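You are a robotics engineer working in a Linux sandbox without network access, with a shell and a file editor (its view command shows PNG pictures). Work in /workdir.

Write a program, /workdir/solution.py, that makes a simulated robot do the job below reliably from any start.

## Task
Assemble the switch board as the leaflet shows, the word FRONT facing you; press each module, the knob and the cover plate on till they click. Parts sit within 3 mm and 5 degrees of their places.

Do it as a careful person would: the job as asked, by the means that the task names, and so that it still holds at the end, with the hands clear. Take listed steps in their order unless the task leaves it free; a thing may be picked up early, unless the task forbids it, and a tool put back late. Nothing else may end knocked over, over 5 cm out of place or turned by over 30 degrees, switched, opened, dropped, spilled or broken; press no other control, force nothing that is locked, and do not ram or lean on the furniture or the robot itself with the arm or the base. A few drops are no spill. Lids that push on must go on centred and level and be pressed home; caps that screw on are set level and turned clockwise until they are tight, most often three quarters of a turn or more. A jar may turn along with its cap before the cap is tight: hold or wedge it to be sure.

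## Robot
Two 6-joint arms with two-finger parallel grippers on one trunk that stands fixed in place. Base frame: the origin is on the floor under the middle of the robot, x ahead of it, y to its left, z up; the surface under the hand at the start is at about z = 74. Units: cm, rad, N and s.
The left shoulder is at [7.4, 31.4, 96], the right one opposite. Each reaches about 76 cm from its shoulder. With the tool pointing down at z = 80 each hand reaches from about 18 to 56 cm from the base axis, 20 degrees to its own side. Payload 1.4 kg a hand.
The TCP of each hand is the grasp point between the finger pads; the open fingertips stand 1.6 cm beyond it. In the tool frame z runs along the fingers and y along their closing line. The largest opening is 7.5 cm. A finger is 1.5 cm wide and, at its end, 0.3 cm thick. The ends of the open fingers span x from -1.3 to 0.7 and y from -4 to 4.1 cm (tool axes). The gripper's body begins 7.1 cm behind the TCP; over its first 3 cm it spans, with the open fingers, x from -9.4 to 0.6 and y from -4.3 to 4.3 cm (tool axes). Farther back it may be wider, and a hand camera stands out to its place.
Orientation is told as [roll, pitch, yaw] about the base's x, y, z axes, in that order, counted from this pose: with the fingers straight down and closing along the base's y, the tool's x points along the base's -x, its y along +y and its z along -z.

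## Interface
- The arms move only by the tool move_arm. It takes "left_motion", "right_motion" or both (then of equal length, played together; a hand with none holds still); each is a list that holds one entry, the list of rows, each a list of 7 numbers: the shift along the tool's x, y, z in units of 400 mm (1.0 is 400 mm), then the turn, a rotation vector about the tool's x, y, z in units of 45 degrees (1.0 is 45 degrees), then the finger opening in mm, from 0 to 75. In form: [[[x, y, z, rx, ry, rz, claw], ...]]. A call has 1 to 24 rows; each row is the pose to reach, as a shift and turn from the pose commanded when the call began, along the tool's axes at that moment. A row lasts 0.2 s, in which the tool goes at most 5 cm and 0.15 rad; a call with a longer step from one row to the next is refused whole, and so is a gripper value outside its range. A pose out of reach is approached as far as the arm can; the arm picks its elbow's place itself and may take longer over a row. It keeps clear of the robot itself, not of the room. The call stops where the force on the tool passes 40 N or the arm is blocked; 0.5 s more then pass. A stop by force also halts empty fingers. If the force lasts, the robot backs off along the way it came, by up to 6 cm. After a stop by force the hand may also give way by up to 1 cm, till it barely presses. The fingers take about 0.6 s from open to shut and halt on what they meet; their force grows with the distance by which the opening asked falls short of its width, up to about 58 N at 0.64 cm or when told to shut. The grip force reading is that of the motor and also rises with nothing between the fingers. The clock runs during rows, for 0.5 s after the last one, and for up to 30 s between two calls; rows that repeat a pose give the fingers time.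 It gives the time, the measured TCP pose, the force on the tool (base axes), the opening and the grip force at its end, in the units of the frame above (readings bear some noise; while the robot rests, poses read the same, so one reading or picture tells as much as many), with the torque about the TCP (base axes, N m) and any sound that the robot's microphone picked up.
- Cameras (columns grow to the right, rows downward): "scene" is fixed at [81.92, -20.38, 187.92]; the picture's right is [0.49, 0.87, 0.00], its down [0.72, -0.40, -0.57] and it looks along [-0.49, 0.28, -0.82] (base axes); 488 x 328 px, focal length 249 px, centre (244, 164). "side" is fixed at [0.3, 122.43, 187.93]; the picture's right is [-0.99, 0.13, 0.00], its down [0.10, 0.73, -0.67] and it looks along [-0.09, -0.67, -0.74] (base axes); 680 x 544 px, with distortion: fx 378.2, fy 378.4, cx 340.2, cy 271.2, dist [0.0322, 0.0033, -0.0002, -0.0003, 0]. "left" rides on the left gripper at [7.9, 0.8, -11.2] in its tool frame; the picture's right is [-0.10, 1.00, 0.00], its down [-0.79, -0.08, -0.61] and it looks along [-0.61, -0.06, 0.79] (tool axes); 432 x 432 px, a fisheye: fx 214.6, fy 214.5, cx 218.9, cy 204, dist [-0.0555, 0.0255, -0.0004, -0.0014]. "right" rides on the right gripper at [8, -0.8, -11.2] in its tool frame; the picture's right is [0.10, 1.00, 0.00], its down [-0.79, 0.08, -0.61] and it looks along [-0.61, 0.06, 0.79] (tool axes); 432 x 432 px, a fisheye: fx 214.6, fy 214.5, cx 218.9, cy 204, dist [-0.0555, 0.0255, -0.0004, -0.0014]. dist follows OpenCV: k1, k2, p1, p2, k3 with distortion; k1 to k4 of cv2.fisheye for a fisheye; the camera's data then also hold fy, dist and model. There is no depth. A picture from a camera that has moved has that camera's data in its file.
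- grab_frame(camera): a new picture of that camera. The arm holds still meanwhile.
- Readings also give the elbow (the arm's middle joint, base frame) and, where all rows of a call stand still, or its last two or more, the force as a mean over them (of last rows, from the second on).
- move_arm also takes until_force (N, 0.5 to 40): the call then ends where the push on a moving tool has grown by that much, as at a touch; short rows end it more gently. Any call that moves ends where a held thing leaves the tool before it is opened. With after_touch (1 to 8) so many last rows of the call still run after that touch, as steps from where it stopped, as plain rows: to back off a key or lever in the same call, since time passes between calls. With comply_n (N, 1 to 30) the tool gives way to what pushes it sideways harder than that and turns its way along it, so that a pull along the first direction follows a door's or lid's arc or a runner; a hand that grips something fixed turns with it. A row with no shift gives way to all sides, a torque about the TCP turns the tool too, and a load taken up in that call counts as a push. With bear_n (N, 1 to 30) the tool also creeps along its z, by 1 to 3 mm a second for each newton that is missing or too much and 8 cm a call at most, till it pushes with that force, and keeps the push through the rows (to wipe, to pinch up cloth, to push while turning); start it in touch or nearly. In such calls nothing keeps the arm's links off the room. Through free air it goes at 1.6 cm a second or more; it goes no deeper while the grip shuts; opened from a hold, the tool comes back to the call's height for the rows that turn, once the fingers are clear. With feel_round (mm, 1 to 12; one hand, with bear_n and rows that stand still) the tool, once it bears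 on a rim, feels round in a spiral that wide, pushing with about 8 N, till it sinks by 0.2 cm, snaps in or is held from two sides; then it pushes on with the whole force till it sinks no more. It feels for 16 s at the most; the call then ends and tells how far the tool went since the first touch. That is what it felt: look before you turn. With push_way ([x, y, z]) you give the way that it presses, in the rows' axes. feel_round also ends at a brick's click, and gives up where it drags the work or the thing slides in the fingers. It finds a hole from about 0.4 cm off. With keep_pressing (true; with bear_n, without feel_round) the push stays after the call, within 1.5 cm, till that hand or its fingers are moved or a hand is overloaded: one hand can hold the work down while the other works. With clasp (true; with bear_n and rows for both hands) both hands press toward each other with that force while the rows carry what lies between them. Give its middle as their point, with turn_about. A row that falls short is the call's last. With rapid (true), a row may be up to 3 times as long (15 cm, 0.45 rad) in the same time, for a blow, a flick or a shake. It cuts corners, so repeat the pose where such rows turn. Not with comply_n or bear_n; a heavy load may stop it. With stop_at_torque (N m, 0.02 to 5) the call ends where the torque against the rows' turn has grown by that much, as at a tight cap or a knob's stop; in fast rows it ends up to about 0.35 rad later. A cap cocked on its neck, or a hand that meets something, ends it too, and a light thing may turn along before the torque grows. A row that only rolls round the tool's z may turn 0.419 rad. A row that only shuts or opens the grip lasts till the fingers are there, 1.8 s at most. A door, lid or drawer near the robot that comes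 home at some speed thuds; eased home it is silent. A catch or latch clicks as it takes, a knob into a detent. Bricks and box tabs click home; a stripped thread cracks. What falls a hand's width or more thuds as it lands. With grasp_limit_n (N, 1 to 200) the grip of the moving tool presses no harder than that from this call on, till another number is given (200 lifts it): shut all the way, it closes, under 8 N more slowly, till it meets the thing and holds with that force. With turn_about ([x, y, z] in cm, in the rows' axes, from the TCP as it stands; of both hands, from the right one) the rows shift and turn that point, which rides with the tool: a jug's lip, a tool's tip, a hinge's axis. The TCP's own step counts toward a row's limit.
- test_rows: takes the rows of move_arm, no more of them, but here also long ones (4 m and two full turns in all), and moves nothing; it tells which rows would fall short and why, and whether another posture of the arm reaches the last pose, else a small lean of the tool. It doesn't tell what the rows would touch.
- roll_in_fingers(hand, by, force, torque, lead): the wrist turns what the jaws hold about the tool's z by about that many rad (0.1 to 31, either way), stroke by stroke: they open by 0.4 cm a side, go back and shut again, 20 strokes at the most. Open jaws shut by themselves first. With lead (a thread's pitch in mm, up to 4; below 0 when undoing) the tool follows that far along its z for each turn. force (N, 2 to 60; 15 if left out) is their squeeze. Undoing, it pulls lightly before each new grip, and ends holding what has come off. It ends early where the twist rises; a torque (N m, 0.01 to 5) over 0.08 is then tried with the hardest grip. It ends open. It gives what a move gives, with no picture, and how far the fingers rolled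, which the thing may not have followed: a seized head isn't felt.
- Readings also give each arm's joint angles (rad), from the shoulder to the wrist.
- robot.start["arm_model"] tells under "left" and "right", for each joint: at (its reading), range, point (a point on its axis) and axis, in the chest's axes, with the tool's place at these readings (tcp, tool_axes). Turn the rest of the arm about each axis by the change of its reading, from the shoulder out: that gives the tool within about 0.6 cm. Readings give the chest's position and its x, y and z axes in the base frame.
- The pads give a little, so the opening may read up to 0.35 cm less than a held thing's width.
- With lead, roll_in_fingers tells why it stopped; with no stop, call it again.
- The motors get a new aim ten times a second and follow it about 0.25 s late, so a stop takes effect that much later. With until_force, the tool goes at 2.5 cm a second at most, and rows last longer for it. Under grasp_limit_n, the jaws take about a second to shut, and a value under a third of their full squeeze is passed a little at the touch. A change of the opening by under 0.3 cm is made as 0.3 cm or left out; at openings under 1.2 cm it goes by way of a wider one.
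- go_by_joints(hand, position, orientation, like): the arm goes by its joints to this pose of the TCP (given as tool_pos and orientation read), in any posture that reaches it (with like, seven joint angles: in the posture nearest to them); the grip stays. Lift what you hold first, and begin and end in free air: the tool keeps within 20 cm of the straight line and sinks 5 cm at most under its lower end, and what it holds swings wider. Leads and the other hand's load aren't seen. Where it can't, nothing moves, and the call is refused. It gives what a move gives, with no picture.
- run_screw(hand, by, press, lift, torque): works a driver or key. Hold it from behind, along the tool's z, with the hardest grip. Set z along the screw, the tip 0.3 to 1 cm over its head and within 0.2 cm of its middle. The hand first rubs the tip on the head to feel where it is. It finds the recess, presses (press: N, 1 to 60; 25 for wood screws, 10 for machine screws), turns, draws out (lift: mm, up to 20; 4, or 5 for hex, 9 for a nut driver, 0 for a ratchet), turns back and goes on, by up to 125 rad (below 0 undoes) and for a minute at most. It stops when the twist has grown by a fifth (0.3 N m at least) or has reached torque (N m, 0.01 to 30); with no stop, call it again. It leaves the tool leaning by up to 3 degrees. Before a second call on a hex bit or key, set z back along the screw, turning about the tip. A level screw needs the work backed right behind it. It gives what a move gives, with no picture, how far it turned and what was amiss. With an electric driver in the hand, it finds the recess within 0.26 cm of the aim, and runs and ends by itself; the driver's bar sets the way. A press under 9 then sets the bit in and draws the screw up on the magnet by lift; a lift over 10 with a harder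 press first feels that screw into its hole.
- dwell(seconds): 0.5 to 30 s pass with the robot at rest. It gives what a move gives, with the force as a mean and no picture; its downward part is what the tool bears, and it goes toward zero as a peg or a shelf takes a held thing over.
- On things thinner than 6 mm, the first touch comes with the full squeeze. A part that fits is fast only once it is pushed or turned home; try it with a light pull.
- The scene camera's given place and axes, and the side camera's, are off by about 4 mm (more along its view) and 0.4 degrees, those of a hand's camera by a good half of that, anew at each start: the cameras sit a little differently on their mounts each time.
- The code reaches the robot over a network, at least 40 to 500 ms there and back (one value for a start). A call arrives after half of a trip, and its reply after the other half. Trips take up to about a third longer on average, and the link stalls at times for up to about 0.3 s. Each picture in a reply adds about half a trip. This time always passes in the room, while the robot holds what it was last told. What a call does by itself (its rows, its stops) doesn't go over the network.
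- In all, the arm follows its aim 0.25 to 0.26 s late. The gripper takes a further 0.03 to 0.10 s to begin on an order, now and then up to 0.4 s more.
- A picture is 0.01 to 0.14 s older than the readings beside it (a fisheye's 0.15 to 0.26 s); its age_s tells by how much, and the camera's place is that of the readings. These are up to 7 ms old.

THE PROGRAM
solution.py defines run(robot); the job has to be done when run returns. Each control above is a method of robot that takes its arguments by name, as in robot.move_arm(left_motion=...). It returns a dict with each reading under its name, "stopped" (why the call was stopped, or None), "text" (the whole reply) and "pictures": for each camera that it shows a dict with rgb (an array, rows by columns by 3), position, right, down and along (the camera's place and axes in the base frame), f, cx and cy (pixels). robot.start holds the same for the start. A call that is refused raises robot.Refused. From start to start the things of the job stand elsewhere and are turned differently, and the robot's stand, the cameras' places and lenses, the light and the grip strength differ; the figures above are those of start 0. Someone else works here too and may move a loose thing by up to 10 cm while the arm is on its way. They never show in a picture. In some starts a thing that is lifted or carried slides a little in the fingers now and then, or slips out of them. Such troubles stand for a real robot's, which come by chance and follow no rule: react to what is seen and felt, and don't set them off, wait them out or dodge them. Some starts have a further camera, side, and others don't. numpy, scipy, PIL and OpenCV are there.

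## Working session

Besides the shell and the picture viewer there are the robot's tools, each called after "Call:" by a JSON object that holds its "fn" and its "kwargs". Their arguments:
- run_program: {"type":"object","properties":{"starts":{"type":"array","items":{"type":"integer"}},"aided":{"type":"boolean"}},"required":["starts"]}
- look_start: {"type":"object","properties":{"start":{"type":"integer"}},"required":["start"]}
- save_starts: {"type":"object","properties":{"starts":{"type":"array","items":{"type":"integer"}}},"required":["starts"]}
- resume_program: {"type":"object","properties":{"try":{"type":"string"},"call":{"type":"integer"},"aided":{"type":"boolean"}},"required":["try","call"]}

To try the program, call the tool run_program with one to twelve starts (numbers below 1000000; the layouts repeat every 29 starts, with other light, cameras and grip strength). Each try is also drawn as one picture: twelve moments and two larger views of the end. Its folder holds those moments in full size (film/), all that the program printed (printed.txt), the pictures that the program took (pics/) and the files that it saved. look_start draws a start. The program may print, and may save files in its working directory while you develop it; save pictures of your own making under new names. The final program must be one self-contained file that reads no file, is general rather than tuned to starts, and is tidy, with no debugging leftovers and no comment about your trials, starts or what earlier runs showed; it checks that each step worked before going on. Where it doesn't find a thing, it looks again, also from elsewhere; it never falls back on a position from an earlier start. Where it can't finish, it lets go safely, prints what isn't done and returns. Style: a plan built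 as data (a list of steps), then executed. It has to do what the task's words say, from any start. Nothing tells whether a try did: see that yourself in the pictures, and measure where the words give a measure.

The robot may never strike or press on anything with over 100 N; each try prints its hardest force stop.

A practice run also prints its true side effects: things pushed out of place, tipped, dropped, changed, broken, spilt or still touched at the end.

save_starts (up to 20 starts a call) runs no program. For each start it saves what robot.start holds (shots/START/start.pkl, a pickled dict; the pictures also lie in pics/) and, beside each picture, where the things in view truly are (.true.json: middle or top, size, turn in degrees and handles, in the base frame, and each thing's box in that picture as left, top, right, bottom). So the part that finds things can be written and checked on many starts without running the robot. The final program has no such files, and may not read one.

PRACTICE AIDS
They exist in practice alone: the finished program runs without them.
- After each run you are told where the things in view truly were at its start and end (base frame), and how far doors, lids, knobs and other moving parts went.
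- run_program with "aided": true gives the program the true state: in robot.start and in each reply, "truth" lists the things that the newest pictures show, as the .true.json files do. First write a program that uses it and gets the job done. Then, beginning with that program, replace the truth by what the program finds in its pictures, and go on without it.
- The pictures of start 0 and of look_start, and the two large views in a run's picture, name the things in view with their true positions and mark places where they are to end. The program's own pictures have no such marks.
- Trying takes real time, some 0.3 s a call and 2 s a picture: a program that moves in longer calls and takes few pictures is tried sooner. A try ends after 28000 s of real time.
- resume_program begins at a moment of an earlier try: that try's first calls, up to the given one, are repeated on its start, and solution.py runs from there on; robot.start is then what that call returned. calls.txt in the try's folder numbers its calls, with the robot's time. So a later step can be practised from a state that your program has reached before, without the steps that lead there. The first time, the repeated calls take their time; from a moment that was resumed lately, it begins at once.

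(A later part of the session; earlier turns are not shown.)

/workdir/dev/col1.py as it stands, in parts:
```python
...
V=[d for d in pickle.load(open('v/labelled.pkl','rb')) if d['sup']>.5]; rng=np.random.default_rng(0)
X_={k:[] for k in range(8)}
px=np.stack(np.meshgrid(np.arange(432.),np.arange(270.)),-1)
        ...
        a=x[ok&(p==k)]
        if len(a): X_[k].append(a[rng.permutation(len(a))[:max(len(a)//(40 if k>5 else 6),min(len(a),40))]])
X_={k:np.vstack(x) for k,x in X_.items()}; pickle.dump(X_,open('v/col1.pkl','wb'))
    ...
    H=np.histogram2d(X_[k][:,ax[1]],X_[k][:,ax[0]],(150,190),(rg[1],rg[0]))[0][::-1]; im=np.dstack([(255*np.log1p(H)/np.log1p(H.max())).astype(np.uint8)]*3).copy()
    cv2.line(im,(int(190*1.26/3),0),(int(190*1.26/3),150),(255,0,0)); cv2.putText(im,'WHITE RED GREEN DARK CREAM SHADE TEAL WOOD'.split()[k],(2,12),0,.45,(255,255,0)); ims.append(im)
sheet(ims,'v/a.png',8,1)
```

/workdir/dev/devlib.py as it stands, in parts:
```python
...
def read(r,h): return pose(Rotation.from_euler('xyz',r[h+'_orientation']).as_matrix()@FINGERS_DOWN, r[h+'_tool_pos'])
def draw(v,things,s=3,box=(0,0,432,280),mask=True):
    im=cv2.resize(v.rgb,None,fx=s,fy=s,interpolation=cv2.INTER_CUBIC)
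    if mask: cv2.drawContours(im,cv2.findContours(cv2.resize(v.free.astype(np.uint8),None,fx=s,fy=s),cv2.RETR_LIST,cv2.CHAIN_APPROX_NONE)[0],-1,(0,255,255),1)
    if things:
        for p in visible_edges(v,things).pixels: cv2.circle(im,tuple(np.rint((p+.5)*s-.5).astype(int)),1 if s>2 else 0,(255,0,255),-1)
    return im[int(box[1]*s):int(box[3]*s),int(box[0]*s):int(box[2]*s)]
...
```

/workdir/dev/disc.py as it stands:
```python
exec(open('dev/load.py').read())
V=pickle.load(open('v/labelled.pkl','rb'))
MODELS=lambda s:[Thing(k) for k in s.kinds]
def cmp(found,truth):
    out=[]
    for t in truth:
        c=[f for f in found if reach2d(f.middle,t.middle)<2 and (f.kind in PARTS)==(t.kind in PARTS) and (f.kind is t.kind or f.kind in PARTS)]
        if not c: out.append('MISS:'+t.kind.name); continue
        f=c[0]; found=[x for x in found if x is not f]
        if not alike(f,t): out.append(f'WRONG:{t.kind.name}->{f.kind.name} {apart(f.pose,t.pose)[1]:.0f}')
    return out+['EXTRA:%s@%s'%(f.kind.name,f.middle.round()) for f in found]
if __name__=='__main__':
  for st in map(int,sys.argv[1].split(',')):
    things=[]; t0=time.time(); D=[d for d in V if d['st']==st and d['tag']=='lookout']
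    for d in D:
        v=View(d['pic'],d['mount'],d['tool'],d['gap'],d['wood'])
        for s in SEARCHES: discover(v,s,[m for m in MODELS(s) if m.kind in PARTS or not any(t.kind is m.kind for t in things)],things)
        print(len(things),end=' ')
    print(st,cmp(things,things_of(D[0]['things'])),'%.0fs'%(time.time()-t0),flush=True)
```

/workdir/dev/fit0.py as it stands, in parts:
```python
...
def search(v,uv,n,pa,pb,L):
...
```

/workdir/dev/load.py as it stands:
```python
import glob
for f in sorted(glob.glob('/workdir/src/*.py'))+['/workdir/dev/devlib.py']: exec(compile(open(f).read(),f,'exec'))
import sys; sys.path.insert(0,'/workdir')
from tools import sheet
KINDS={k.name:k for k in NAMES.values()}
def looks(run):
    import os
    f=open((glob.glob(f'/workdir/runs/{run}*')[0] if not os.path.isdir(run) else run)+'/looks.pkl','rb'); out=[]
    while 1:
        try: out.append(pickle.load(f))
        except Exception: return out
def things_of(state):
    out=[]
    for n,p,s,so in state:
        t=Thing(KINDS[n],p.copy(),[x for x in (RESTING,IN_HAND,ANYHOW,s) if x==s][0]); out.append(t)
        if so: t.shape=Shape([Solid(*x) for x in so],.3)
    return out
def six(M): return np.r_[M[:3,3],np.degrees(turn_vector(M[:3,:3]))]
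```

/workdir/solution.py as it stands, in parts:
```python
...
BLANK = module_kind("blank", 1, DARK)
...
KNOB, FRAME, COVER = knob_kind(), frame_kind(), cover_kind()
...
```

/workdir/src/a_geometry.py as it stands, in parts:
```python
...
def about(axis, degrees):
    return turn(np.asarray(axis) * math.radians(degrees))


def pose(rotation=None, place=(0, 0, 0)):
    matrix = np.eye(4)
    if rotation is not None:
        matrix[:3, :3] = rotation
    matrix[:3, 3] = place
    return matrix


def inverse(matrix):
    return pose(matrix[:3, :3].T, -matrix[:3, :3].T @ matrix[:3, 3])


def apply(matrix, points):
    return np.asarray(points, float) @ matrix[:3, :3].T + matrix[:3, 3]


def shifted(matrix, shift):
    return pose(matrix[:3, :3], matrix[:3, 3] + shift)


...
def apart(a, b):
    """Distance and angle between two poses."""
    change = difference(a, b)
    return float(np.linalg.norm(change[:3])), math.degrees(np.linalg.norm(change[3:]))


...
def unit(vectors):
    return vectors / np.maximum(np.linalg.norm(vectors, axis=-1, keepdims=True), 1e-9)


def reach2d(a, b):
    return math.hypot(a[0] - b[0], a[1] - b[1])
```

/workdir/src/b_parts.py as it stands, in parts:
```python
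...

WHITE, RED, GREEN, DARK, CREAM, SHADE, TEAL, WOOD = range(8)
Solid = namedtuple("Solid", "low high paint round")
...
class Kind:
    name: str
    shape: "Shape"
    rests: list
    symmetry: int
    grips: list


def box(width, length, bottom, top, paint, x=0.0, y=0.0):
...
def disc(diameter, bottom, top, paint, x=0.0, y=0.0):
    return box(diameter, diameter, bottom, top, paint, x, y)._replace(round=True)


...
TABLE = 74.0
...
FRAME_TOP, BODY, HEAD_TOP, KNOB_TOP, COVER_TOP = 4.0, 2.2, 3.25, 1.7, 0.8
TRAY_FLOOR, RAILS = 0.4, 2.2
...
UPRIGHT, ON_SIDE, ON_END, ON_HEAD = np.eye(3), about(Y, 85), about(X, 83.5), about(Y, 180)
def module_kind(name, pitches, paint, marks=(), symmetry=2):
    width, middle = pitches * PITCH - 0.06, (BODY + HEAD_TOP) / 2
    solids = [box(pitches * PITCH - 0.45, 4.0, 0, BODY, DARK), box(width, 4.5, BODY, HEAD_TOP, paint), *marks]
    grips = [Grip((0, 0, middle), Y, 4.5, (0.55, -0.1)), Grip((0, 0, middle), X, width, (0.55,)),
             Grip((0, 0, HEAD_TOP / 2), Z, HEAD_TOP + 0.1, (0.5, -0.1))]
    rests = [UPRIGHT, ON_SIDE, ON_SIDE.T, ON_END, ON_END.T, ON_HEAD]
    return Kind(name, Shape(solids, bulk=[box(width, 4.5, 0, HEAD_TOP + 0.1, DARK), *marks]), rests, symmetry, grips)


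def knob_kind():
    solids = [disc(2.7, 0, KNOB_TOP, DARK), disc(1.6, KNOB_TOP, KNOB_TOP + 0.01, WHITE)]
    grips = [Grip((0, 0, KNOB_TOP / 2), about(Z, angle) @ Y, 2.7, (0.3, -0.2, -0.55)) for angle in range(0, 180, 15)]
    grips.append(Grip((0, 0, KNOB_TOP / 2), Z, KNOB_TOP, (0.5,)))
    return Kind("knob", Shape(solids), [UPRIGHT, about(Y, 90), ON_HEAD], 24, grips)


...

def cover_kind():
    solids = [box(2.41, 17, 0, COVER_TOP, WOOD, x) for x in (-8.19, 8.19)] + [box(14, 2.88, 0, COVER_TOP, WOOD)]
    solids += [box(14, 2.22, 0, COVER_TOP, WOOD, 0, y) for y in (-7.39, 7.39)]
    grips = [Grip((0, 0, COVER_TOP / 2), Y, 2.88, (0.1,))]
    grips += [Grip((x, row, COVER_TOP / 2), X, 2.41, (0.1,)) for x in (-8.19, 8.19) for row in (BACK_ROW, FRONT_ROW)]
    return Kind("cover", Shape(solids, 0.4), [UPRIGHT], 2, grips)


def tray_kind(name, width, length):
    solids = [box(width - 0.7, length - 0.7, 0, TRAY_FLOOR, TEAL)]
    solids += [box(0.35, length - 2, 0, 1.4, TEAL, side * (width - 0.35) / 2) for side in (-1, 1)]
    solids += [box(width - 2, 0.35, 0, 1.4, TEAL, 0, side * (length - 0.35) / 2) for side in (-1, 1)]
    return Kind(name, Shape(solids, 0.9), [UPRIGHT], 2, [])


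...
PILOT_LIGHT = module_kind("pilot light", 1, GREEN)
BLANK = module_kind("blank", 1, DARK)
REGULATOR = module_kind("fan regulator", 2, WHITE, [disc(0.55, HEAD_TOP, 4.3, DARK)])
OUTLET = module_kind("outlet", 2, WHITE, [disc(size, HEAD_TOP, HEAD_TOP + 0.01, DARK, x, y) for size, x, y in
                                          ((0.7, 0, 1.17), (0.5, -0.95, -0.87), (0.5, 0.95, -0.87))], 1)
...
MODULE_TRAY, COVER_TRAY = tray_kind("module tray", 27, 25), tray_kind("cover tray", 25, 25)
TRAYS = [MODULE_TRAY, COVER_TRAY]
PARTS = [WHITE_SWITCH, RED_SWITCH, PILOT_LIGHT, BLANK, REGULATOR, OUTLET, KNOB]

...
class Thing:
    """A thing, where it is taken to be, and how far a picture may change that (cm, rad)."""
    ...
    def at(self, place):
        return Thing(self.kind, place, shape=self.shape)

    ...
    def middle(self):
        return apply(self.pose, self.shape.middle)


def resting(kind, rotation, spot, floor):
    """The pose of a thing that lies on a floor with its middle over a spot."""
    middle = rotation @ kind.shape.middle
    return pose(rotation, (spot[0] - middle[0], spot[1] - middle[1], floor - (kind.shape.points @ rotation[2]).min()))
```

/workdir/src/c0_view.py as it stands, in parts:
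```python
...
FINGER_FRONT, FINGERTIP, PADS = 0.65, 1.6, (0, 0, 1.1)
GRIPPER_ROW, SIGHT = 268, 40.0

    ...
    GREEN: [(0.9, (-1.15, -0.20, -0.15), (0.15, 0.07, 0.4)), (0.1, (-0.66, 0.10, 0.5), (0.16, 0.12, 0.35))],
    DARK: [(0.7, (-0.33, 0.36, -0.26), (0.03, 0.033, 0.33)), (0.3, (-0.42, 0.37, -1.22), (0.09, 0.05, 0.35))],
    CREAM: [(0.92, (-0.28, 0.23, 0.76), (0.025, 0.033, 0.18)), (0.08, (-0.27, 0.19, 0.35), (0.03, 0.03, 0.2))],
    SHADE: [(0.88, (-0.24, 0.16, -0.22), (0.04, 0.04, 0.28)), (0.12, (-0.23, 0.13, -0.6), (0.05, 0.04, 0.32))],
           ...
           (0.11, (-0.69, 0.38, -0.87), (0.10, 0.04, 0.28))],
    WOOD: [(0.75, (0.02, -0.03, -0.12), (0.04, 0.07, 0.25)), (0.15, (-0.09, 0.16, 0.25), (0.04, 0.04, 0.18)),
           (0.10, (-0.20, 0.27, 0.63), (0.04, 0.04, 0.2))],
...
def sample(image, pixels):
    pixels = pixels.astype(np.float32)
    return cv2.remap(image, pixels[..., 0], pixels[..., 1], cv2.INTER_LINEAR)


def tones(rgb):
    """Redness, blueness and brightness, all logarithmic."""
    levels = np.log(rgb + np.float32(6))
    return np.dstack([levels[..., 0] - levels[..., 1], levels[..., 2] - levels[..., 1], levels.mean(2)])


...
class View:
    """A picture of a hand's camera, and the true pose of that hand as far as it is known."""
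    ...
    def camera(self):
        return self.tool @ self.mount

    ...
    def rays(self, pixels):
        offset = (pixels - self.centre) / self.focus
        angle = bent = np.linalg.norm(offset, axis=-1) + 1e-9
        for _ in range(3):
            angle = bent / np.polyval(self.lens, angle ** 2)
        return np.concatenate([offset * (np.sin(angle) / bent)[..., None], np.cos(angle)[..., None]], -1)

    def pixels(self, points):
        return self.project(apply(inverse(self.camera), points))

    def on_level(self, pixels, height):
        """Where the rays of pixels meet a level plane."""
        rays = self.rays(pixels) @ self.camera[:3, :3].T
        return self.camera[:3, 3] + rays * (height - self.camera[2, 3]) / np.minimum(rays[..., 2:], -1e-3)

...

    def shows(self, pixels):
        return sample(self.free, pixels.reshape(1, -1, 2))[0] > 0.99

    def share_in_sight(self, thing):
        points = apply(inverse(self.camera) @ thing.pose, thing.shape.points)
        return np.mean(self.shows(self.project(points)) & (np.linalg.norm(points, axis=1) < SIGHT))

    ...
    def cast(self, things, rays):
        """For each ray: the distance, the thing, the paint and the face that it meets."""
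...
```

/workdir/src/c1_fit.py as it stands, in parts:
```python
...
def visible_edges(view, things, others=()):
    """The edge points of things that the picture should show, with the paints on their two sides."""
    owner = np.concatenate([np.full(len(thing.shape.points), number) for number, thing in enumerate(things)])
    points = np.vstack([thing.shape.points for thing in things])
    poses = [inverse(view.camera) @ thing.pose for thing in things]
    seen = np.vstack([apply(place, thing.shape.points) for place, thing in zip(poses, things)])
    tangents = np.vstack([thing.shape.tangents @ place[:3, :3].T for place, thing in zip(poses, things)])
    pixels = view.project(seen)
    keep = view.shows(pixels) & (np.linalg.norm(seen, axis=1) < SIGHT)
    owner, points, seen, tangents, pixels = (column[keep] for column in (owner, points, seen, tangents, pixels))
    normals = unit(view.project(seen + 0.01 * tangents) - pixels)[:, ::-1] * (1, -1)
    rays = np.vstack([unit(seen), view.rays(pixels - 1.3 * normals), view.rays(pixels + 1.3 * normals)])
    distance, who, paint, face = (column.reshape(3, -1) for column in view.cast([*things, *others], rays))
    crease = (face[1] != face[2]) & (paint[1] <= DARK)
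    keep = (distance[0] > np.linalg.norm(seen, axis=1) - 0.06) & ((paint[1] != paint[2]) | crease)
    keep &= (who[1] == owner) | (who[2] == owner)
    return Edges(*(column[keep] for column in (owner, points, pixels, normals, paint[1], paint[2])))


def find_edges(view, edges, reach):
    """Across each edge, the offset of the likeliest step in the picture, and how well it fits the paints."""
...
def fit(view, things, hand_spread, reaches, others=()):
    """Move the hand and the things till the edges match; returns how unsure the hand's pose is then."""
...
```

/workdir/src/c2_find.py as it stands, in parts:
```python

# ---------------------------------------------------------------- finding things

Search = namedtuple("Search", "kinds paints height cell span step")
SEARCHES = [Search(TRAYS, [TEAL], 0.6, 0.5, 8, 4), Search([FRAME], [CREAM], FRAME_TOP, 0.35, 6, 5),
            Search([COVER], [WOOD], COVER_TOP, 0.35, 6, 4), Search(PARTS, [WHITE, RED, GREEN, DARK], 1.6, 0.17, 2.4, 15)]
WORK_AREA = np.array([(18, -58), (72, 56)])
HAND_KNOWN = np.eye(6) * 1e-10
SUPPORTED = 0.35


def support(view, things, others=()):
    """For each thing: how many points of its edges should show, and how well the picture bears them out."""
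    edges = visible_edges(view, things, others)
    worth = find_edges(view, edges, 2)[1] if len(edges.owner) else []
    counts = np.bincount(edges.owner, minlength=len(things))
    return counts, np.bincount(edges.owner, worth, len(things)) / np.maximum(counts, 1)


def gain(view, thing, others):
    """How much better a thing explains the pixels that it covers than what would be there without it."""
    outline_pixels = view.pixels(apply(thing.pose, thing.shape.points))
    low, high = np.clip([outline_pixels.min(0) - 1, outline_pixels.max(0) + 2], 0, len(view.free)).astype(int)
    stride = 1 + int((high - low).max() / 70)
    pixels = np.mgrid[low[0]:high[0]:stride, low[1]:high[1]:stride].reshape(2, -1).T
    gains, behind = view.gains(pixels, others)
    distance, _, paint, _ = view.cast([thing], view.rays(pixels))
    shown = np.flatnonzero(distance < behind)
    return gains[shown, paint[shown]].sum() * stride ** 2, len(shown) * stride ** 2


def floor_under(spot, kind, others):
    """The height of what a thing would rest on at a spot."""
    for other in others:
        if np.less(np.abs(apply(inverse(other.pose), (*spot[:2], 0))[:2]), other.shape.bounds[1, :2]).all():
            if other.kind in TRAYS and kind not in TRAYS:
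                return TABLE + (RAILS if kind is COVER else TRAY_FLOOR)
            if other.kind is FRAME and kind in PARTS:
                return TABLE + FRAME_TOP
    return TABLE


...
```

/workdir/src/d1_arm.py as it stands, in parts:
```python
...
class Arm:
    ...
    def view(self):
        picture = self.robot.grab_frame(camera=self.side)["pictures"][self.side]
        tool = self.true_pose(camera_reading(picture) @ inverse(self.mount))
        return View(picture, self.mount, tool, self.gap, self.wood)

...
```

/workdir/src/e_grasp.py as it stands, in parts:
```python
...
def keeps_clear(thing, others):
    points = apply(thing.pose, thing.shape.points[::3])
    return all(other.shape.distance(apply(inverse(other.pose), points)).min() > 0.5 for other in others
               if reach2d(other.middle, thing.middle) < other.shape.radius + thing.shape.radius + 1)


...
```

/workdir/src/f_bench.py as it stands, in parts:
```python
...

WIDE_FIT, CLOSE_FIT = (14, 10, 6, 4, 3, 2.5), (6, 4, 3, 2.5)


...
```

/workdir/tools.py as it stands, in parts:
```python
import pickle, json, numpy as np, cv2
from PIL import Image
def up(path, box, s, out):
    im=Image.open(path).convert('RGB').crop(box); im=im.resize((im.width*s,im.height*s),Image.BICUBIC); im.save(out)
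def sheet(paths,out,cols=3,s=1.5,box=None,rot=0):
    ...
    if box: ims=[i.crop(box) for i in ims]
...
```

View /workdir/v/a.png

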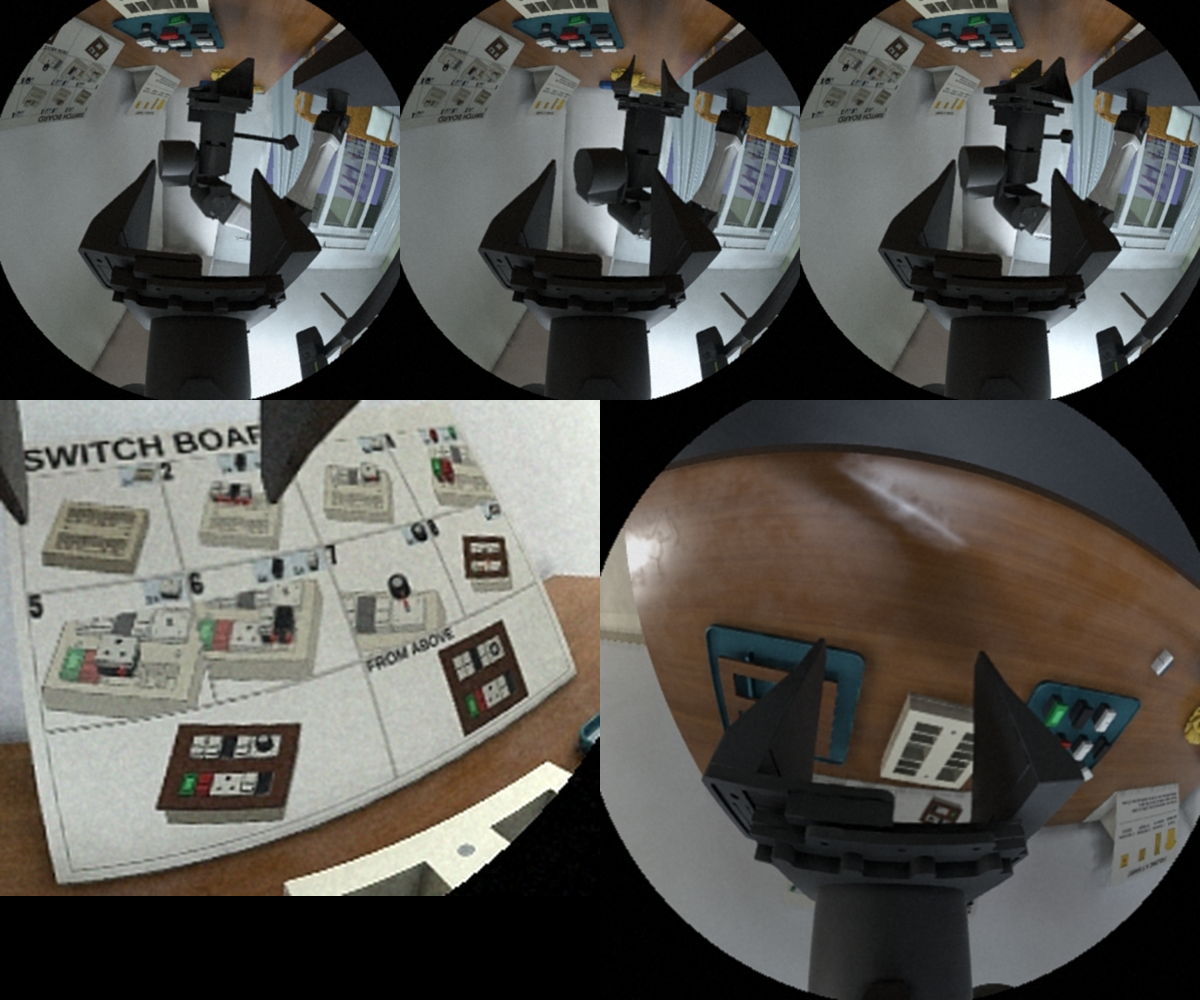

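```bash
cd /workdir && cat > dev/stat.py <<'EOF'
exec(open('dev/load.py').read())
V=[d for d in pickle.load(open('v/labelled.pkl','rb')) if d['sup']>.45]; rng=np.random.default_rng(0); S={}
for d in V:
    v=View(d['pic'],d['mount'],d['tool'],d['gap'],d['wood']); th=things_of(d['things']); c,s=support(v,th)
    for t,cc,ss in zip(th,c,s):
        sh=v.share_in_sight(t)
        if sh<.5: continue
        o=[x for x in th if x is not t]; g,a=gain(v,t,o); S.setdefault((t.kind.name,'true'),[]).append((ss,g/max(a,1),cc/len(t.shape.points),sh))
        if t.kind in TRAYS: continue
        a=rng.uniform(0,7); m=t.at(shifted(t.pose,rng.uniform(1.5,10)*np.array([np.cos(a),np.sin(a),0])))
        if v.share_in_sight(m)>.5 and keeps_clear(m,[x for x in o if x.kind not in TRAYS]):
            fit(v,[m],HAND_KNOWN,CLOSE_FIT,o); c2,s2=support(v,[m],o); g,a=gain(v,m,o)
            if reach2d(m.middle,t.middle)>.5: S.setdefault((t.kind.name,'moved'),[]).append((s2[0],g/max(a,1),0,0))
for k in sorted(S):
    a=np.array(S[k]); q=(0,3,10,50) if k[1]=='true' else (50,90,97,100)
    print(k,len(a),'sup',np.percentile(a[:,0],q),'gain',np.percentile(a[:,1],q),'cnt',np.percentile(a[:,2],(3,50)) if k[1]=='true' else '')
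EOF
python3 dev/stat.py
```

```text
('blank', 'moved') 55 sup [0.04 0.09 0.14 0.19] gain [-2.92 -0.41  0.58  0.6 ] cnt 
('blank', 'true') 114 sup [0.25 0.38 0.4  0.53] gain [0.32 0.71 1.42 2.38] cnt [0.25 0.42]
('cover', 'moved') 6 sup [0.07 0.2  0.24 0.26] gain [0.42 1.37 1.76 1.92] cnt 
('cover', 'true') 6 sup [0.36 0.36 0.36 0.39] gain [2.75 2.78 2.85 3.01] cnt [0.36 0.41]
('cover tray', 'true') 6 sup [0.3  0.31 0.33 0.43] gain [2.88 2.9  2.94 3.03] cnt [0.11 0.15]
('fan regulator', 'moved') 21 sup [0.07 0.23 0.26 0.28] gain [-1.06  0.82  1.44  1.45] cnt 
('fan regulator', 'true') 43 sup [0.42 0.52 0.54 0.71] gain [1.49 1.96 2.14 2.9 ] cnt [0.27 0.45]
('frame', 'moved') 23 sup [0.16 0.46 0.52 0.59] gain [0.73 1.77 2.05 2.29] cnt 
('frame', 'true') 33 sup [0.46 0.48 0.66 0.82] gain [2.02 2.18 2.33 2.93] cnt [0.38 0.55]
('knob', 'moved') 22 sup [0.04 0.09 0.12 0.15] gain [-2.75 -1.63 -0.19 -0.07] cnt 
('knob', 'true') 45 sup [0.33 0.39 0.43 0.56] gain [0.44 0.6  0.85 1.57] cnt [0.41 0.61]
('module tray', 'true') 49 sup [0.17 0.2  0.23 0.36] gain [1.93 2.31 2.57 2.98] cnt [0.07 0.12]
('outlet', 'moved') 22 sup [0.11 0.27 0.31 0.33] gain [0.28 1.6  1.74 1.91] cnt 
('outlet', 'true') 53 sup [0.41 0.49 0.55 0.68] gain [0.61 1.51 2.12 2.83] cnt [0.26 0.47]
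('pilot light', 'moved') 26 sup [0.03 0.08 0.15 0.27] gain [-3.02  0.02  0.69  0.93] cnt 
('pilot light', 'true') 55 sup [0.31 0.37 0.43 0.59] gain [1.29 1.52 1.98 2.66] cnt [0.3  0.53]
('red switch', 'moved') 28 sup [0.04 0.11 0.21 0.28] gain [-1.51 -0.3   1.16  2.04] cnt 
('red switch', 'true') 68 sup [0.3  0.37 0.44 0.59] gain [1.56 2.05 2.54 2.98] cnt [0.28 0.52]
('white switch', 'moved') 96 sup [0.04 0.12 0.35 0.48] gain [-2.6  -0.09  0.84  1.84] cnt 
('white switch', 'true') 253 sup [0.3  0.5  0.56 0.7 ] gain [1.24 1.58 1.99 2.85] cnt [0.29 0.52]
```

```bash
cd /workdir && cat > dev/crop2.py <<'EOF'
exec(open('dev/load.py').read())
V=pickle.load(open('v/labelled.pkl','rb')); ims=[]; c=[]
for d in V:
    v=View(d['pic'],d['mount'],d['tool'],d['gap'],d['wood'])
    for t in things_of(d['things']):
        if t.kind is BLANK and t.pose[2,2]<.5 and v.share_in_sight(t)>.95: c.append((np.linalg.norm(t.middle-v.camera[:3,3]),d['st'],v,t))
c.sort(key=lambda e:e[0]); print(len(c))
for dist,st,v,t in c[:24]:
    s=np.sign(t.pose[2,0]); g=np.stack(np.meshgrid(s*1.,np.linspace(-4,4,190),np.linspace(5.6,-2.4,190)),-1)[:,0].transpose(1,0,2)
    im=(255*(sample(v.rgb,v.pixels(apply(t.pose,g)))/255)**.6).astype(np.uint8).copy()
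    h=sample(v.image,v.pixels(apply(t.pose,[[(s*1.095,y,2.72) for y in(-1,0,1)],[(s*.9,y,1.1) for y in(-1,0,1)]]))).mean((1,2))
    cv2.putText(im,f'{st} {dist:.0f} {h[0]:.0f}/{h[1]:.0f}',(2,12),0,.45,(255,255,0)); ims.append(im)
sheet(ims,'v/a.png',8,1)
EOF
python3 dev/crop2.py
```

```text
61
```

View /workdir/v/a.png

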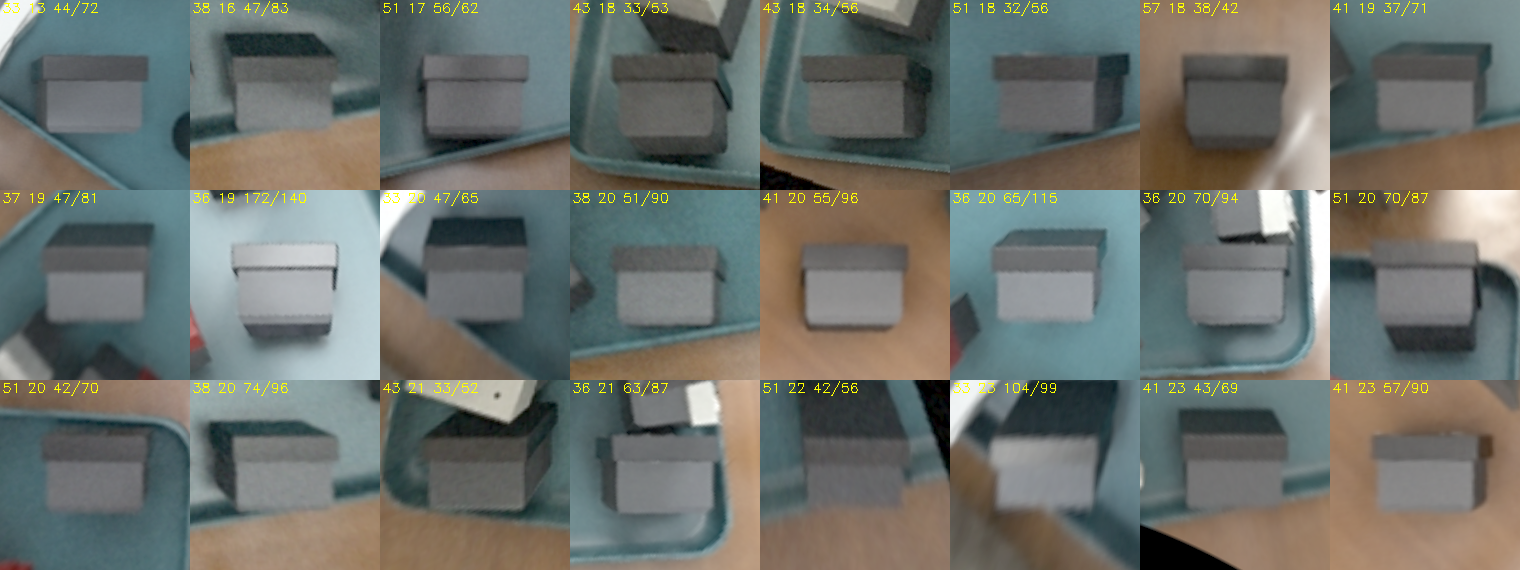

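```bash
cd /workdir && python3 - <<'EOF'
s=open('src/b_parts.py').read()
s=s.replace("WHITE, RED, GREEN, DARK, CREAM, SHADE, TEAL, WOOD = range(8)","WHITE, RED, GREEN, BLACK, DARK, CREAM, SHADE, TEAL, WOOD = range(9)")
s=s.replace('module_kind("blank", 1, DARK)','module_kind("blank", 1, BLACK)').replace("disc(2.7, 0, KNOB_TOP, DARK)","disc(2.7, 0, KNOB_TOP, BLACK)")
open('src/b_parts.py','w').write(s)
s=open('src/c0_view.py').read()
s=s.replace("    DARK: [(0.7,","    BLACK: [(0.7, (-0.33, 0.36, -0.5), (0.035, 0.035, 0.4)), (0.3, (-0.42, 0.37, -1.3), (0.09, 0.05, 0.35))],\n    DARK: [(0.7,")
open('src/c0_view.py','w').write(s)
EOF
sed -i "s/range(8)/range(9)/g; s/GREEN DARK/GREEN BLACK DARK/; s/40 if k>5/40 if k>6/; s/,8,1)/,9,1)/" dev/col1.py && python3 dev/col1.py && python3 - <<'EOF'
import pickle,numpy as np
np.set_printoptions(suppress=True,precision=2,linewidth=200)
X=pickle.load(open('/workdir/v/col1.pkl','rb'))
for k in (3,4):
    x=X[k]; print(k,len(x))
    for lo,hi in ((-3,-1.4),(-1.4,-1),(-1,-.6),(-.6,-.2),(-.2,.2),(.2,.6),(.6,2)):
        m=(x[:,2]>lo)&(x[:,2]<=hi); print('  ',lo,hi,round(m.mean(),2),np.median(x[m],0),np.subtract(*np.percentile(x[m],(84,16),axis=0))/2)
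EOF
```

```text
3 10107
   -3 -1.4 0.18 [-0.63  0.4  -1.65] [0.15 0.05 0.2 ]
   -1.4 -1 0.13 [-0.44  0.37 -1.2 ] [0.13 0.05 0.13]
   -1 -0.6 0.33 [-0.32  0.34 -0.75] [0.03 0.03 0.13]
   -0.6 -0.2 0.26 [-0.32  0.35 -0.45] [0.02 0.02 0.15]
   -0.2 0.2 0.09 [-0.32  0.35 -0.1 ] [0.01 0.01 0.11]
   0.2 0.6 0.01 [-0.31  0.35  0.4 ] [0.01 0.   0.12]
numpy/_core/fromnumeric.py:3860: RuntimeWarning: Mean of empty slice.
  return _methods._mean(a, axis=axis, dtype=dtype,
numpy/_core/_methods.py:136: RuntimeWarning: invalid value encountered in divide
  ret = um.true_divide(
Traceback (most recent call last):
  File "<stdin>", line 7, in <module>
IndexError: index -1 is out of bounds for axis 0 with size 0
```

```bash
cd /workdir && cat > /tmp/y.py <<'EOF'
exec(open('dev/load.py').read())
V=pickle.load(open('v/labelled.pkl','rb')); ims=[]
for st in (33,36,43,57):
    D=[d for d in V if d['st']==st and d['tag']=='lookout']
    for d in (D[0],D[1],D[5]):
        v=View(d['pic'],d['mount'],d['tool'],d['gap'],d['wood']); th=things_of(d['things']); im=draw(v,[],1.1,(0,0,432,270),False).copy()
        cv2.putText(im,str(st)+' '+' '.join('%.2f'%v.share_in_sight(t) for t in th if t.kind in TRAYS+[FRAME]),(2,14),0,.55,(255,255,0)); ims.append(im)
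    d=D[5]; px=np.stack(np.meshgrid(np.arange(432.),np.arange(270.)),-1); dist,w,p,f=[c.reshape(270,432) for c in v.cast(th,v.rays(px.reshape(-1,2)))]
    k=[i for i,t in enumerate(th) if t.kind is COVER][0]; x=tones(v.image[:270])-d['wood']; g=v.on_level(px,74)
    m=cv2.erode(((w==k)&(v.free[:270]>0)).astype(np.uint8),np.ones((5,5)))>0; print(st,np.median(x[m],0),x[m].std(0),np.median(x[(w<0)&(v.free[:270]>0)&(g[...,0]>30)&(g[...,0]<66)&(abs(g[...,1])<50)],0))
sheet(ims,'v/a.png',3,1)
EOF
python3 /tmp/y.py
```

```text
33 [-0.    0.03 -0.25] [0.03 0.04 0.13] [ 0.01 -0.03  0.08]
36 [ 0.02  0.01 -0.29] [0.03 0.04 0.1 ] [ 0.01 -0.02  0.04]
43 [ 0.    0.02 -0.39] [0.03 0.04 0.15] [ 0.   -0.03 -0.09]
57 [ 0.    0.02 -0.42] [0.03 0.03 0.12] [ 0.   -0.03 -0.14]
```

View /workdir/v/a.png

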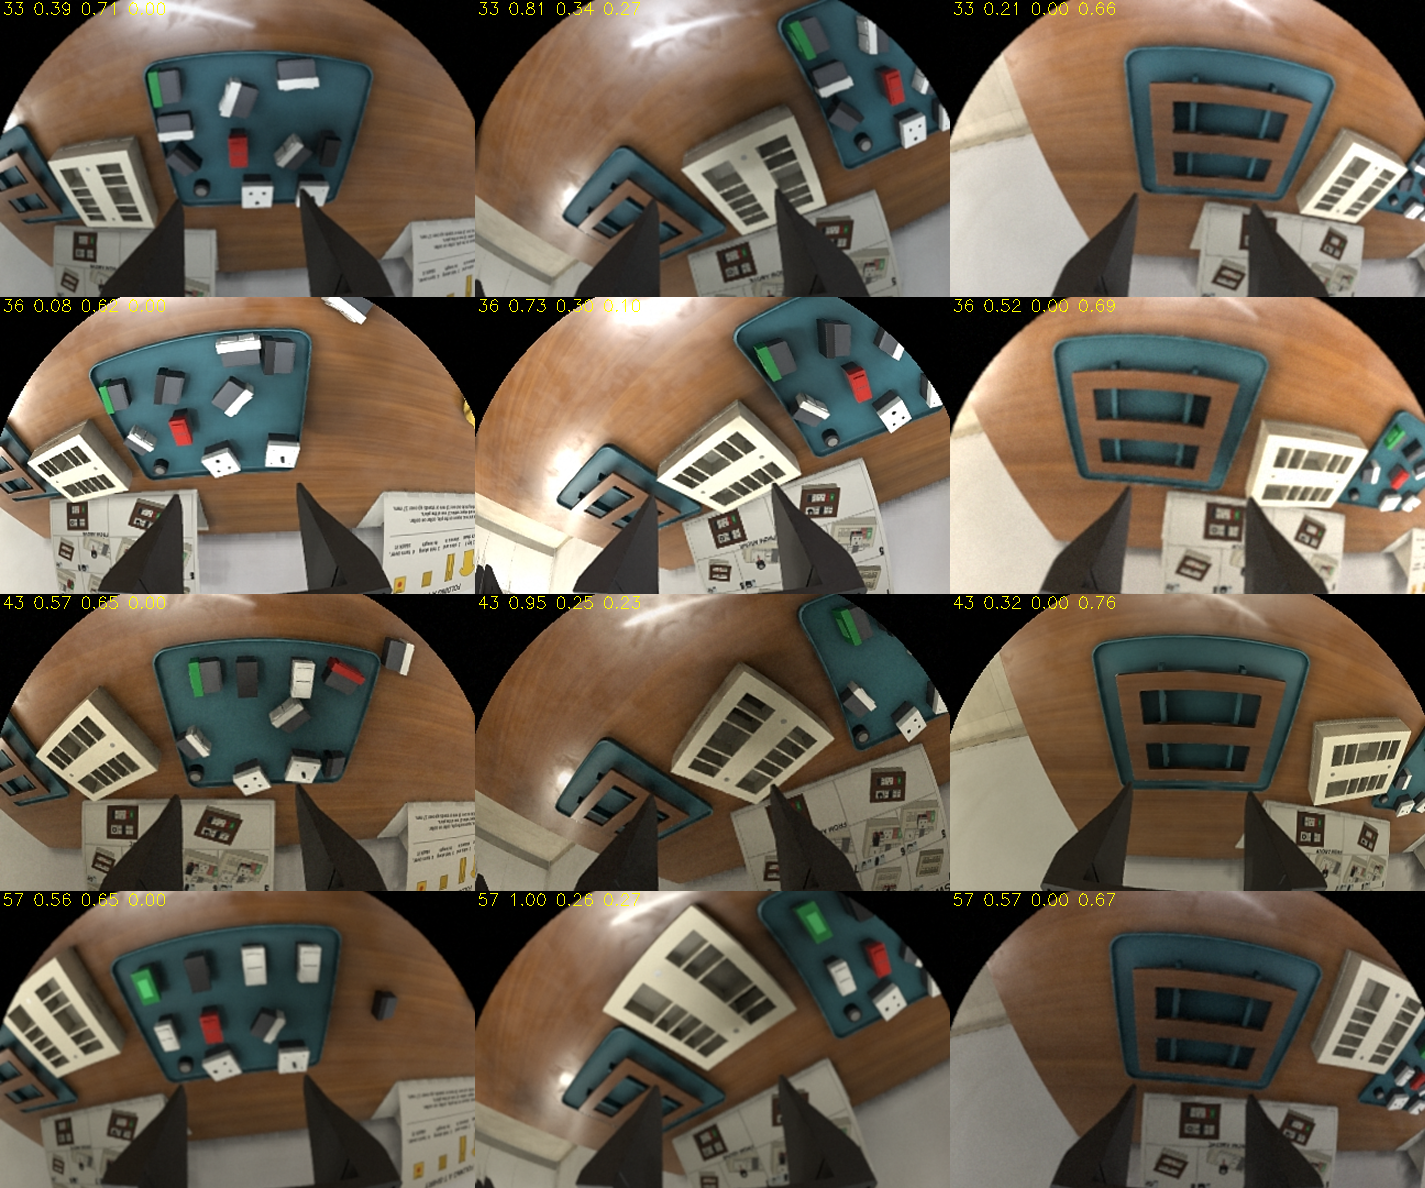

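```bash
cd /workdir && python3 - <<'EOF'
s=open('src/b_parts.py').read()
s=s.replace("CREAM, SHADE, TEAL, WOOD = range(9)","CREAM, SHADE, TEAL, BROWN, WOOD = range(10)")
a=s.index('def cover_kind'); b=s.index('def tray_kind'); s=s[:a]+s[a:b].replace('WOOD','BROWN')+s[b:]
s=s.replace("Thing(self.kind, place, shape=self.shape)","Thing(self.kind, place, self.slack, self.shape)")
open('src/b_parts.py','w').write(s)
s=open('src/c0_view.py').read()
a=s.index("    BLACK: ["); b=s.index("    CREAM: [")
s=s[:a]+'''    BLACK: [(0.68, (-0.32, 0.35, -0.52), (0.03, 0.033, 0.38)), (0.32, (-0.54, 0.39, -1.45), (0.15, 0.05, 0.33))],
    DARK: [(0.7, (-0.33, 0.36, -0.16), (0.03, 0.033, 0.32)), (0.3, (-0.41, 0.37, -1.15), (0.08, 0.05, 0.35))],
'''+s[b:]
s=s.replace("    WOOD: [(0.75","    BROWN: [(0.8, (0.0, 0.02, -0.33), (0.04, 0.05, 0.22)), (0.2, (-0.12, 0.18, 0.1), (0.07, 0.07, 0.3))],\n    WOOD: [(0.75")
s=s.replace("268, 40.0","268, 47.0")
open('src/c0_view.py','w').write(s)

s=open('src/c1_fit.py').read()
s=s.replace("""    keep = view.shows(pixels) & (np.linalg.norm(seen, axis=1) < SIGHT)
""","""    keep = view.shows(pixels) & (np.linalg.norm(seen, axis=1) < SIGHT)
""")
open('src/c1_fit.py','w').write(s)

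open('src/c2_find.py','w').write('''
# ---------------------------------------------------------------- finding things

Search = namedtuple("Search", "kinds paints height cell span step least_support")
SEARCHES = [Search(TRAYS, [TEAL], 0.6, 0.5, 8, 4, 0.12),
            Search([FRAME], [CREAM], FRAME_TOP, 0.35, 6, 5, 0.42),
            Search([COVER], [BROWN], COVER_TOP, 0.35, 6, 4, 0.24),
            Search(PARTS, [WHITE, RED, GREEN, BLACK, DARK], 1.6, 0.17, 2.4, 15, 0.29)]
SEARCH_FOR = {kind: search for search in SEARCHES for kind in search.kinds}
WORK_AREA = np.array([(18, -58), (72, 56)])
HAND_KNOWN = np.eye(6) * 1e-10
WIDE_FIT, CLOSE_FIT = (14, 10, 6, 4, 3, 2.5), (6, 4, 3, 2.5)


def support(view, things, others=()):
    """For each thing: how many points of its edges should show, and how well the picture bears them out."""
    edges = visible_edges(view, things, others)
    worth = find_edges(view, edges, 2)[1] if len(edges.owner) else []
    counts = np.bincount(edges.owner, minlength=len(things))
    return counts, np.bincount(edges.owner, worth, len(things)) / np.maximum(counts, 1)


def gain(view, thing, others):
    """How much better a thing explains the pixels that it covers than what would be there without it; and their count."""
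    outline_pixels = view.pixels(apply(thing.pose, thing.shape.points))
    low, high = np.clip([outline_pixels.min(0) - 1, outline_pixels.max(0) + 2], 0, len(view.free)).astype(int)
    stride = 1 + int((high - low).max() / 70)
    pixels = np.mgrid[low[0]:high[0]:stride, low[1]:high[1]:stride].reshape(2, -1).T
    gains, behind = view.gains(pixels, others)
    distance, _, paint, _ = view.cast([thing], view.rays(pixels))
    shown = np.flatnonzero((distance < behind) & (view.free[pixels[:, 1], pixels[:, 0]] > 0))
    return gains[shown, paint[shown]].sum() * stride ** 2, len(shown) * stride ** 2


def rating(view, thing, others):
    """How well a thing fits the picture, and whether that is good enough to believe in it."""
    (total, area), (_, (supported,)) = gain(view, thing, others), support(view, [thing], others)
    usual = 1 if any(rest[2] @ thing.pose[2, :3] > 0.9 for rest in thing.kind.rests[:thing.kind.usual_rests]) else 0.75
    believable = total > 0.6 * area and supported > SEARCH_FOR[thing.kind].least_support + 0.06
    return usual * max(total, 0) * (supported + 0.1), believable


def floor_under(spot, kind, others):
    """The height of what a thing would rest on at a spot."""
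    for other in others:
        if np.less(np.abs(apply(inverse(other.pose), (*spot[:2], 0))[:2]), other.shape.bounds[1, :2]).all():
            if other.kind in TRAYS and kind not in TRAYS:
                return TABLE + (RAILS if kind is COVER else TRAY_FLOOR)
            if other.kind is FRAME and kind in (COVER, *PARTS):
                return TABLE + FRAME_TOP
    return TABLE


def ways_of_lying(kind):
    """The rests that differ in look, and for each the turn after which the outline repeats."""
    period = 90 if kind in SQUARE_MODULES else 360 // kind.symmetry
    return [(rest, period if abs(rest[2, 2]) > 0.9 else 360) for rest in kind.rests if rest[2, :2].sum() < 0.1]


def guesses(view, search, models, others, spot):
    """Slide each model over the picture round a spot, in all its ways of lying; the best fits come first."""
    floor = floor_under(spot, models[0].kind, others)
    inner = int(1.25 * max(model.shape.radius for model in models) / search.cell) + 3
    slide = int(search.span / search.cell)
    steps = search.cell * np.arange(-inner - slide, inner + slide + 1)
    grid = np.stack(np.meshgrid(spot[0] + steps, spot[1] + steps, floor + search.height), -1)[:, :, 0]
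    gains, distance = view.gains(view.pixels(grid).reshape(-1, 2), others)
    hidden = distance.reshape(grid.shape[:2]) < np.linalg.norm(grid - view.camera[:3, 3], axis=2) - 1.5
    gains = np.ascontiguousarray(gains.T.reshape(-1, *hidden.shape) * ~hidden)
    rays = unit(apply(inverse(view.camera), grid[slide:-slide, slide:-slide].reshape(-1, 3)))
    found = []
    for model in models:
        for rest, period in ways_of_lying(model.kind):
            for yaw in range(0, period, search.step):
                guess = model.at(resting(model.kind, about(Z, yaw) @ rest, spot, floor))
                _, who, paint, _ = (column.reshape(2 * inner + 1, -1) for column in view.cast([guess], rays))
                totals = sum(cv2.matchTemplate(gains[one], np.float32((paint == one) & (who == 0)), cv2.TM_CCORR)
                             for one in np.unique(paint[who == 0]))
                _, total, _, place = cv2.minMaxLoc(totals)
                guess.pose = shifted(guess.pose, search.cell * (np.r_[place, slide] - slide))
                found.append((total, guess))
    return [guess for _, guess in sorted(found, key=lambda entry: -entry[0])]


def alike(a, b):
    """Whether two guesses come to the same thing in much the same pose."""
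    count = 4 if a.kind is REGULATOR else a.kind.symmetry
    twists = (pose(about(Z, 360 * n / count)) for n in range(count))
    return a.kind is b.kind and any(np.less(apart(a.pose @ twist, b.pose), (1.5, 25)).all() for twist in twists)


def mark_contrast(view, thing):
    """How dark the faintest of the marks on a module's face is against its surroundings."""
    marks = (thing.shape.low + thing.shape.high)[2:] * (0.5, 0.5, 0) + HEAD_TOP * Z
    ring = np.array([about(Z, angle) @ X for angle in range(0, 360, 45)])
    inside, around = (sample(view.image, view.pixels(apply(thing.pose, marks[:, None] + radius * ring))).mean(2)
                      for radius in (0.13, 0.7))
    return (1 - inside.min(1) / np.median(around, axis=1)).min()


def by_its_marks(view, thing):
    """A square module as what its face shows it to be."""
    if thing.kind not in SQUARE_MODULES or thing.pose[2, 2] < 0.9:
        return thing
    variants = [Thing(OUTLET, thing.pose @ pose(about(Z, yaw))) for yaw in range(0, 360, 90)]
    variants.append(max((Thing(REGULATOR, variant.pose) for variant in variants), key=lambda one: one.pose[0, 1]))
    return max(variants, key=lambda variant: mark_contrast(view, variant))


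def recognise(view, models, others, spot, tries=8):
    """The thing that lies at a spot, or None."""
    tried, rated = [], []
    for guess in guesses(view, SEARCH_FOR[models[0].kind], models, others, spot):
        if any(alike(guess, other) for other in tried):
            continue
        tried.append(guess.at(guess.pose))
        guess.pose = resting(guess.kind, guess.pose[:3, :3], guess.middle, floor_under(guess.middle, guess.kind, others))
        fit(view, [guess], HAND_KNOWN, CLOSE_FIT, others)
        rated.append((*rating(view, guess, others), guess))
        if len(tried) == tries:
            break
    _, believable, best = max(rated, key=lambda entry: entry[0])
    return by_its_marks(view, best) if believable else None


def odd_spots(view, search, things):
    """Where the picture has patches of the sought paints that the things don't account for; large ones first."""
    pixels = np.mgrid[0:view.free.shape[1]:2, 0:GRIPPER_ROW:2].T
    gains, distance = (column.reshape(*pixels.shape[:2], -1) for column in view.gains(pixels.reshape(-1, 2), things))
    descent = view.rays(pixels) @ view.camera[2, :3]
    behind = view.camera[2, 3] + np.minimum(distance, 1e3) * descent[..., None]
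    places = view.on_level(pixels, np.clip(behind, TABLE, TABLE + FRAME_TOP) + search.height)
    distance = np.linalg.norm(places - view.camera[:3, 3], axis=2)
    odd = (gains[..., search.paints].max(2) > 2) & (distance < SIGHT)
    odd &= (places[..., :2] > WORK_AREA[0]).all(2) & (places[..., :2] < WORK_AREA[1]).all(2)
    odd = cv2.morphologyEx(odd.astype(np.uint8), cv2.MORPH_OPEN, np.ones((3, 3), np.uint8))
    areas, points = (2 * distance[odd > 0] / view.focus[0]) ** 2, places[odd > 0]
    spots, radius = [], search.kinds[0].shape.radius
    while len(points):
        centres = points[::1 + len(points) // 400]
        near = np.linalg.norm(centres[:, None] - points, axis=2) < 0.75 * radius
        best = near[(near @ areas).argmax()]
        if areas[best].sum() < 0.25 * radius ** 2:
            break
        spots.append(np.average(points[best], 0, areas[best]))
        left = np.linalg.norm(points - spots[-1], axis=1) > radius
        areas, points = areas[left], points[left]
    return spots


def discover(view, models, things):
    """Things like the models that the picture shows and the list lacks."""
    found, tried = [], []
    while len(tried) < 20 and (models[0].kind in PARTS or not found):
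        spots = odd_spots(view, SEARCH_FOR[models[0].kind], things + found)
        spot = next((spot for spot in spots if all(reach2d(spot, old) > 1.2 for old in tried)), None)
        if spot is None:
            break
        tried.append(spot)
        if view.share_in_sight(models[0].at(resting(models[0].kind, UPRIGHT, spot, TABLE))) > 0.65:
            thing = recognise(view, models, things + found, spot)
            found += [thing] if thing and view.share_in_sight(thing) > 0.65 else []
    return found
''')
s=open('src/b_parts.py').read()
s=s.replace("""    symmetry: int
    grips: list
""","""    symmetry: int
    grips: list
    usual_rests: int = 1
""").replace("rests, symmetry, grips)\n\n\ndef knob","rests, symmetry, grips,\n                3 if pitches == 1 else 1)\n\n\ndef knob")
s=s.replace("TRAYS = [MODULE_TRAY, COVER_TRAY]\n","TRAYS, SQUARE_MODULES = [MODULE_TRAY, COVER_TRAY], [REGULATOR, OUTLET]\n")
open('src/b_parts.py','w').write(s)
s=open('src/c0_view.py').read()
s=s.replace("""    def shows(self, pixels):
        return sample(self.free, pixels.reshape(1, -1, 2))[0] > 0.99
""","""    def shows(self, pixels):
        return sample(self.free, pixels.reshape(1, -1, 2))[0] > 0.99
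""")
open('src/c0_view.py','w').write(s)
s=open('src/f_bench.py').read()
s=s.replace("WIDE_FIT, CLOSE_FIT = (14, 10, 6, 4, 3, 2.5), (6, 4, 3, 2.5)\n","")
open('src/f_bench.py','w').write(s)
s=open('dev/disc.py').read()
s=s.replace("        for s in SEARCHES: discover(v,s,[m for m in MODELS(s) if m.kind in PARTS or not any(t.kind is m.kind for t in things)],things)","""        for k in (MODULE_TRAY if d['side']=='left' else COVER_TRAY,FRAME,COVER):
            if not any(t.kind is k for t in things): things+=discover(v,[Thing(k)],things)
        things+=discover(v,[Thing(k) for k in PARTS],things)""").replace("f.middle.round())","(f.middle.round(),))")
open('dev/disc.py','w').write(s)
EOF
python3 dev/disc.py 33,36,37,38,41,43,51,57
```

```text
12 12 12 12 13 15 15 33 ['WRONG:cover tray->cover tray 90'] 26s
11 12 12 13 13 16 16 36 ['EXTRA:knob@(array([ 50., -27.,  76.]),)'] 42s
12 12 12 12 12 12 13 37 ['MISS:cover', 'MISS:cover tray'] 27s
13 13 13 13 13 16 16 38 ['WRONG:cover tray->cover tray 90', 'EXTRA:knob@(array([ 54., -30.,  76.]),)'] 25s
12 12 12 12 12 14 14 41 ['MISS:blank', 'WRONG:cover tray->cover tray 90'] 17s
13 13 13 13 14 17 17 43 ['WRONG:cover tray->cover tray 90', 'EXTRA:white switch@(array([35., 33., 76.]),)', 'EXTRA:knob@(array([ 56., -33.,  76.]),)'] 29s
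12 13 13 13 13 15 15 51 ['WRONG:cover tray->cover tray 90'] 20s
11 12 12 12 12 15 15 57 ['MISS:blank', 'EXTRA:knob@(array([ 50., -32.,  76.]),)'] 25s/workdir/src/c2_find.py:98: RuntimeWarning: invalid value encountered in divide
  return (1 - inside.min(1) / np.median(around, axis=1)).min()
```

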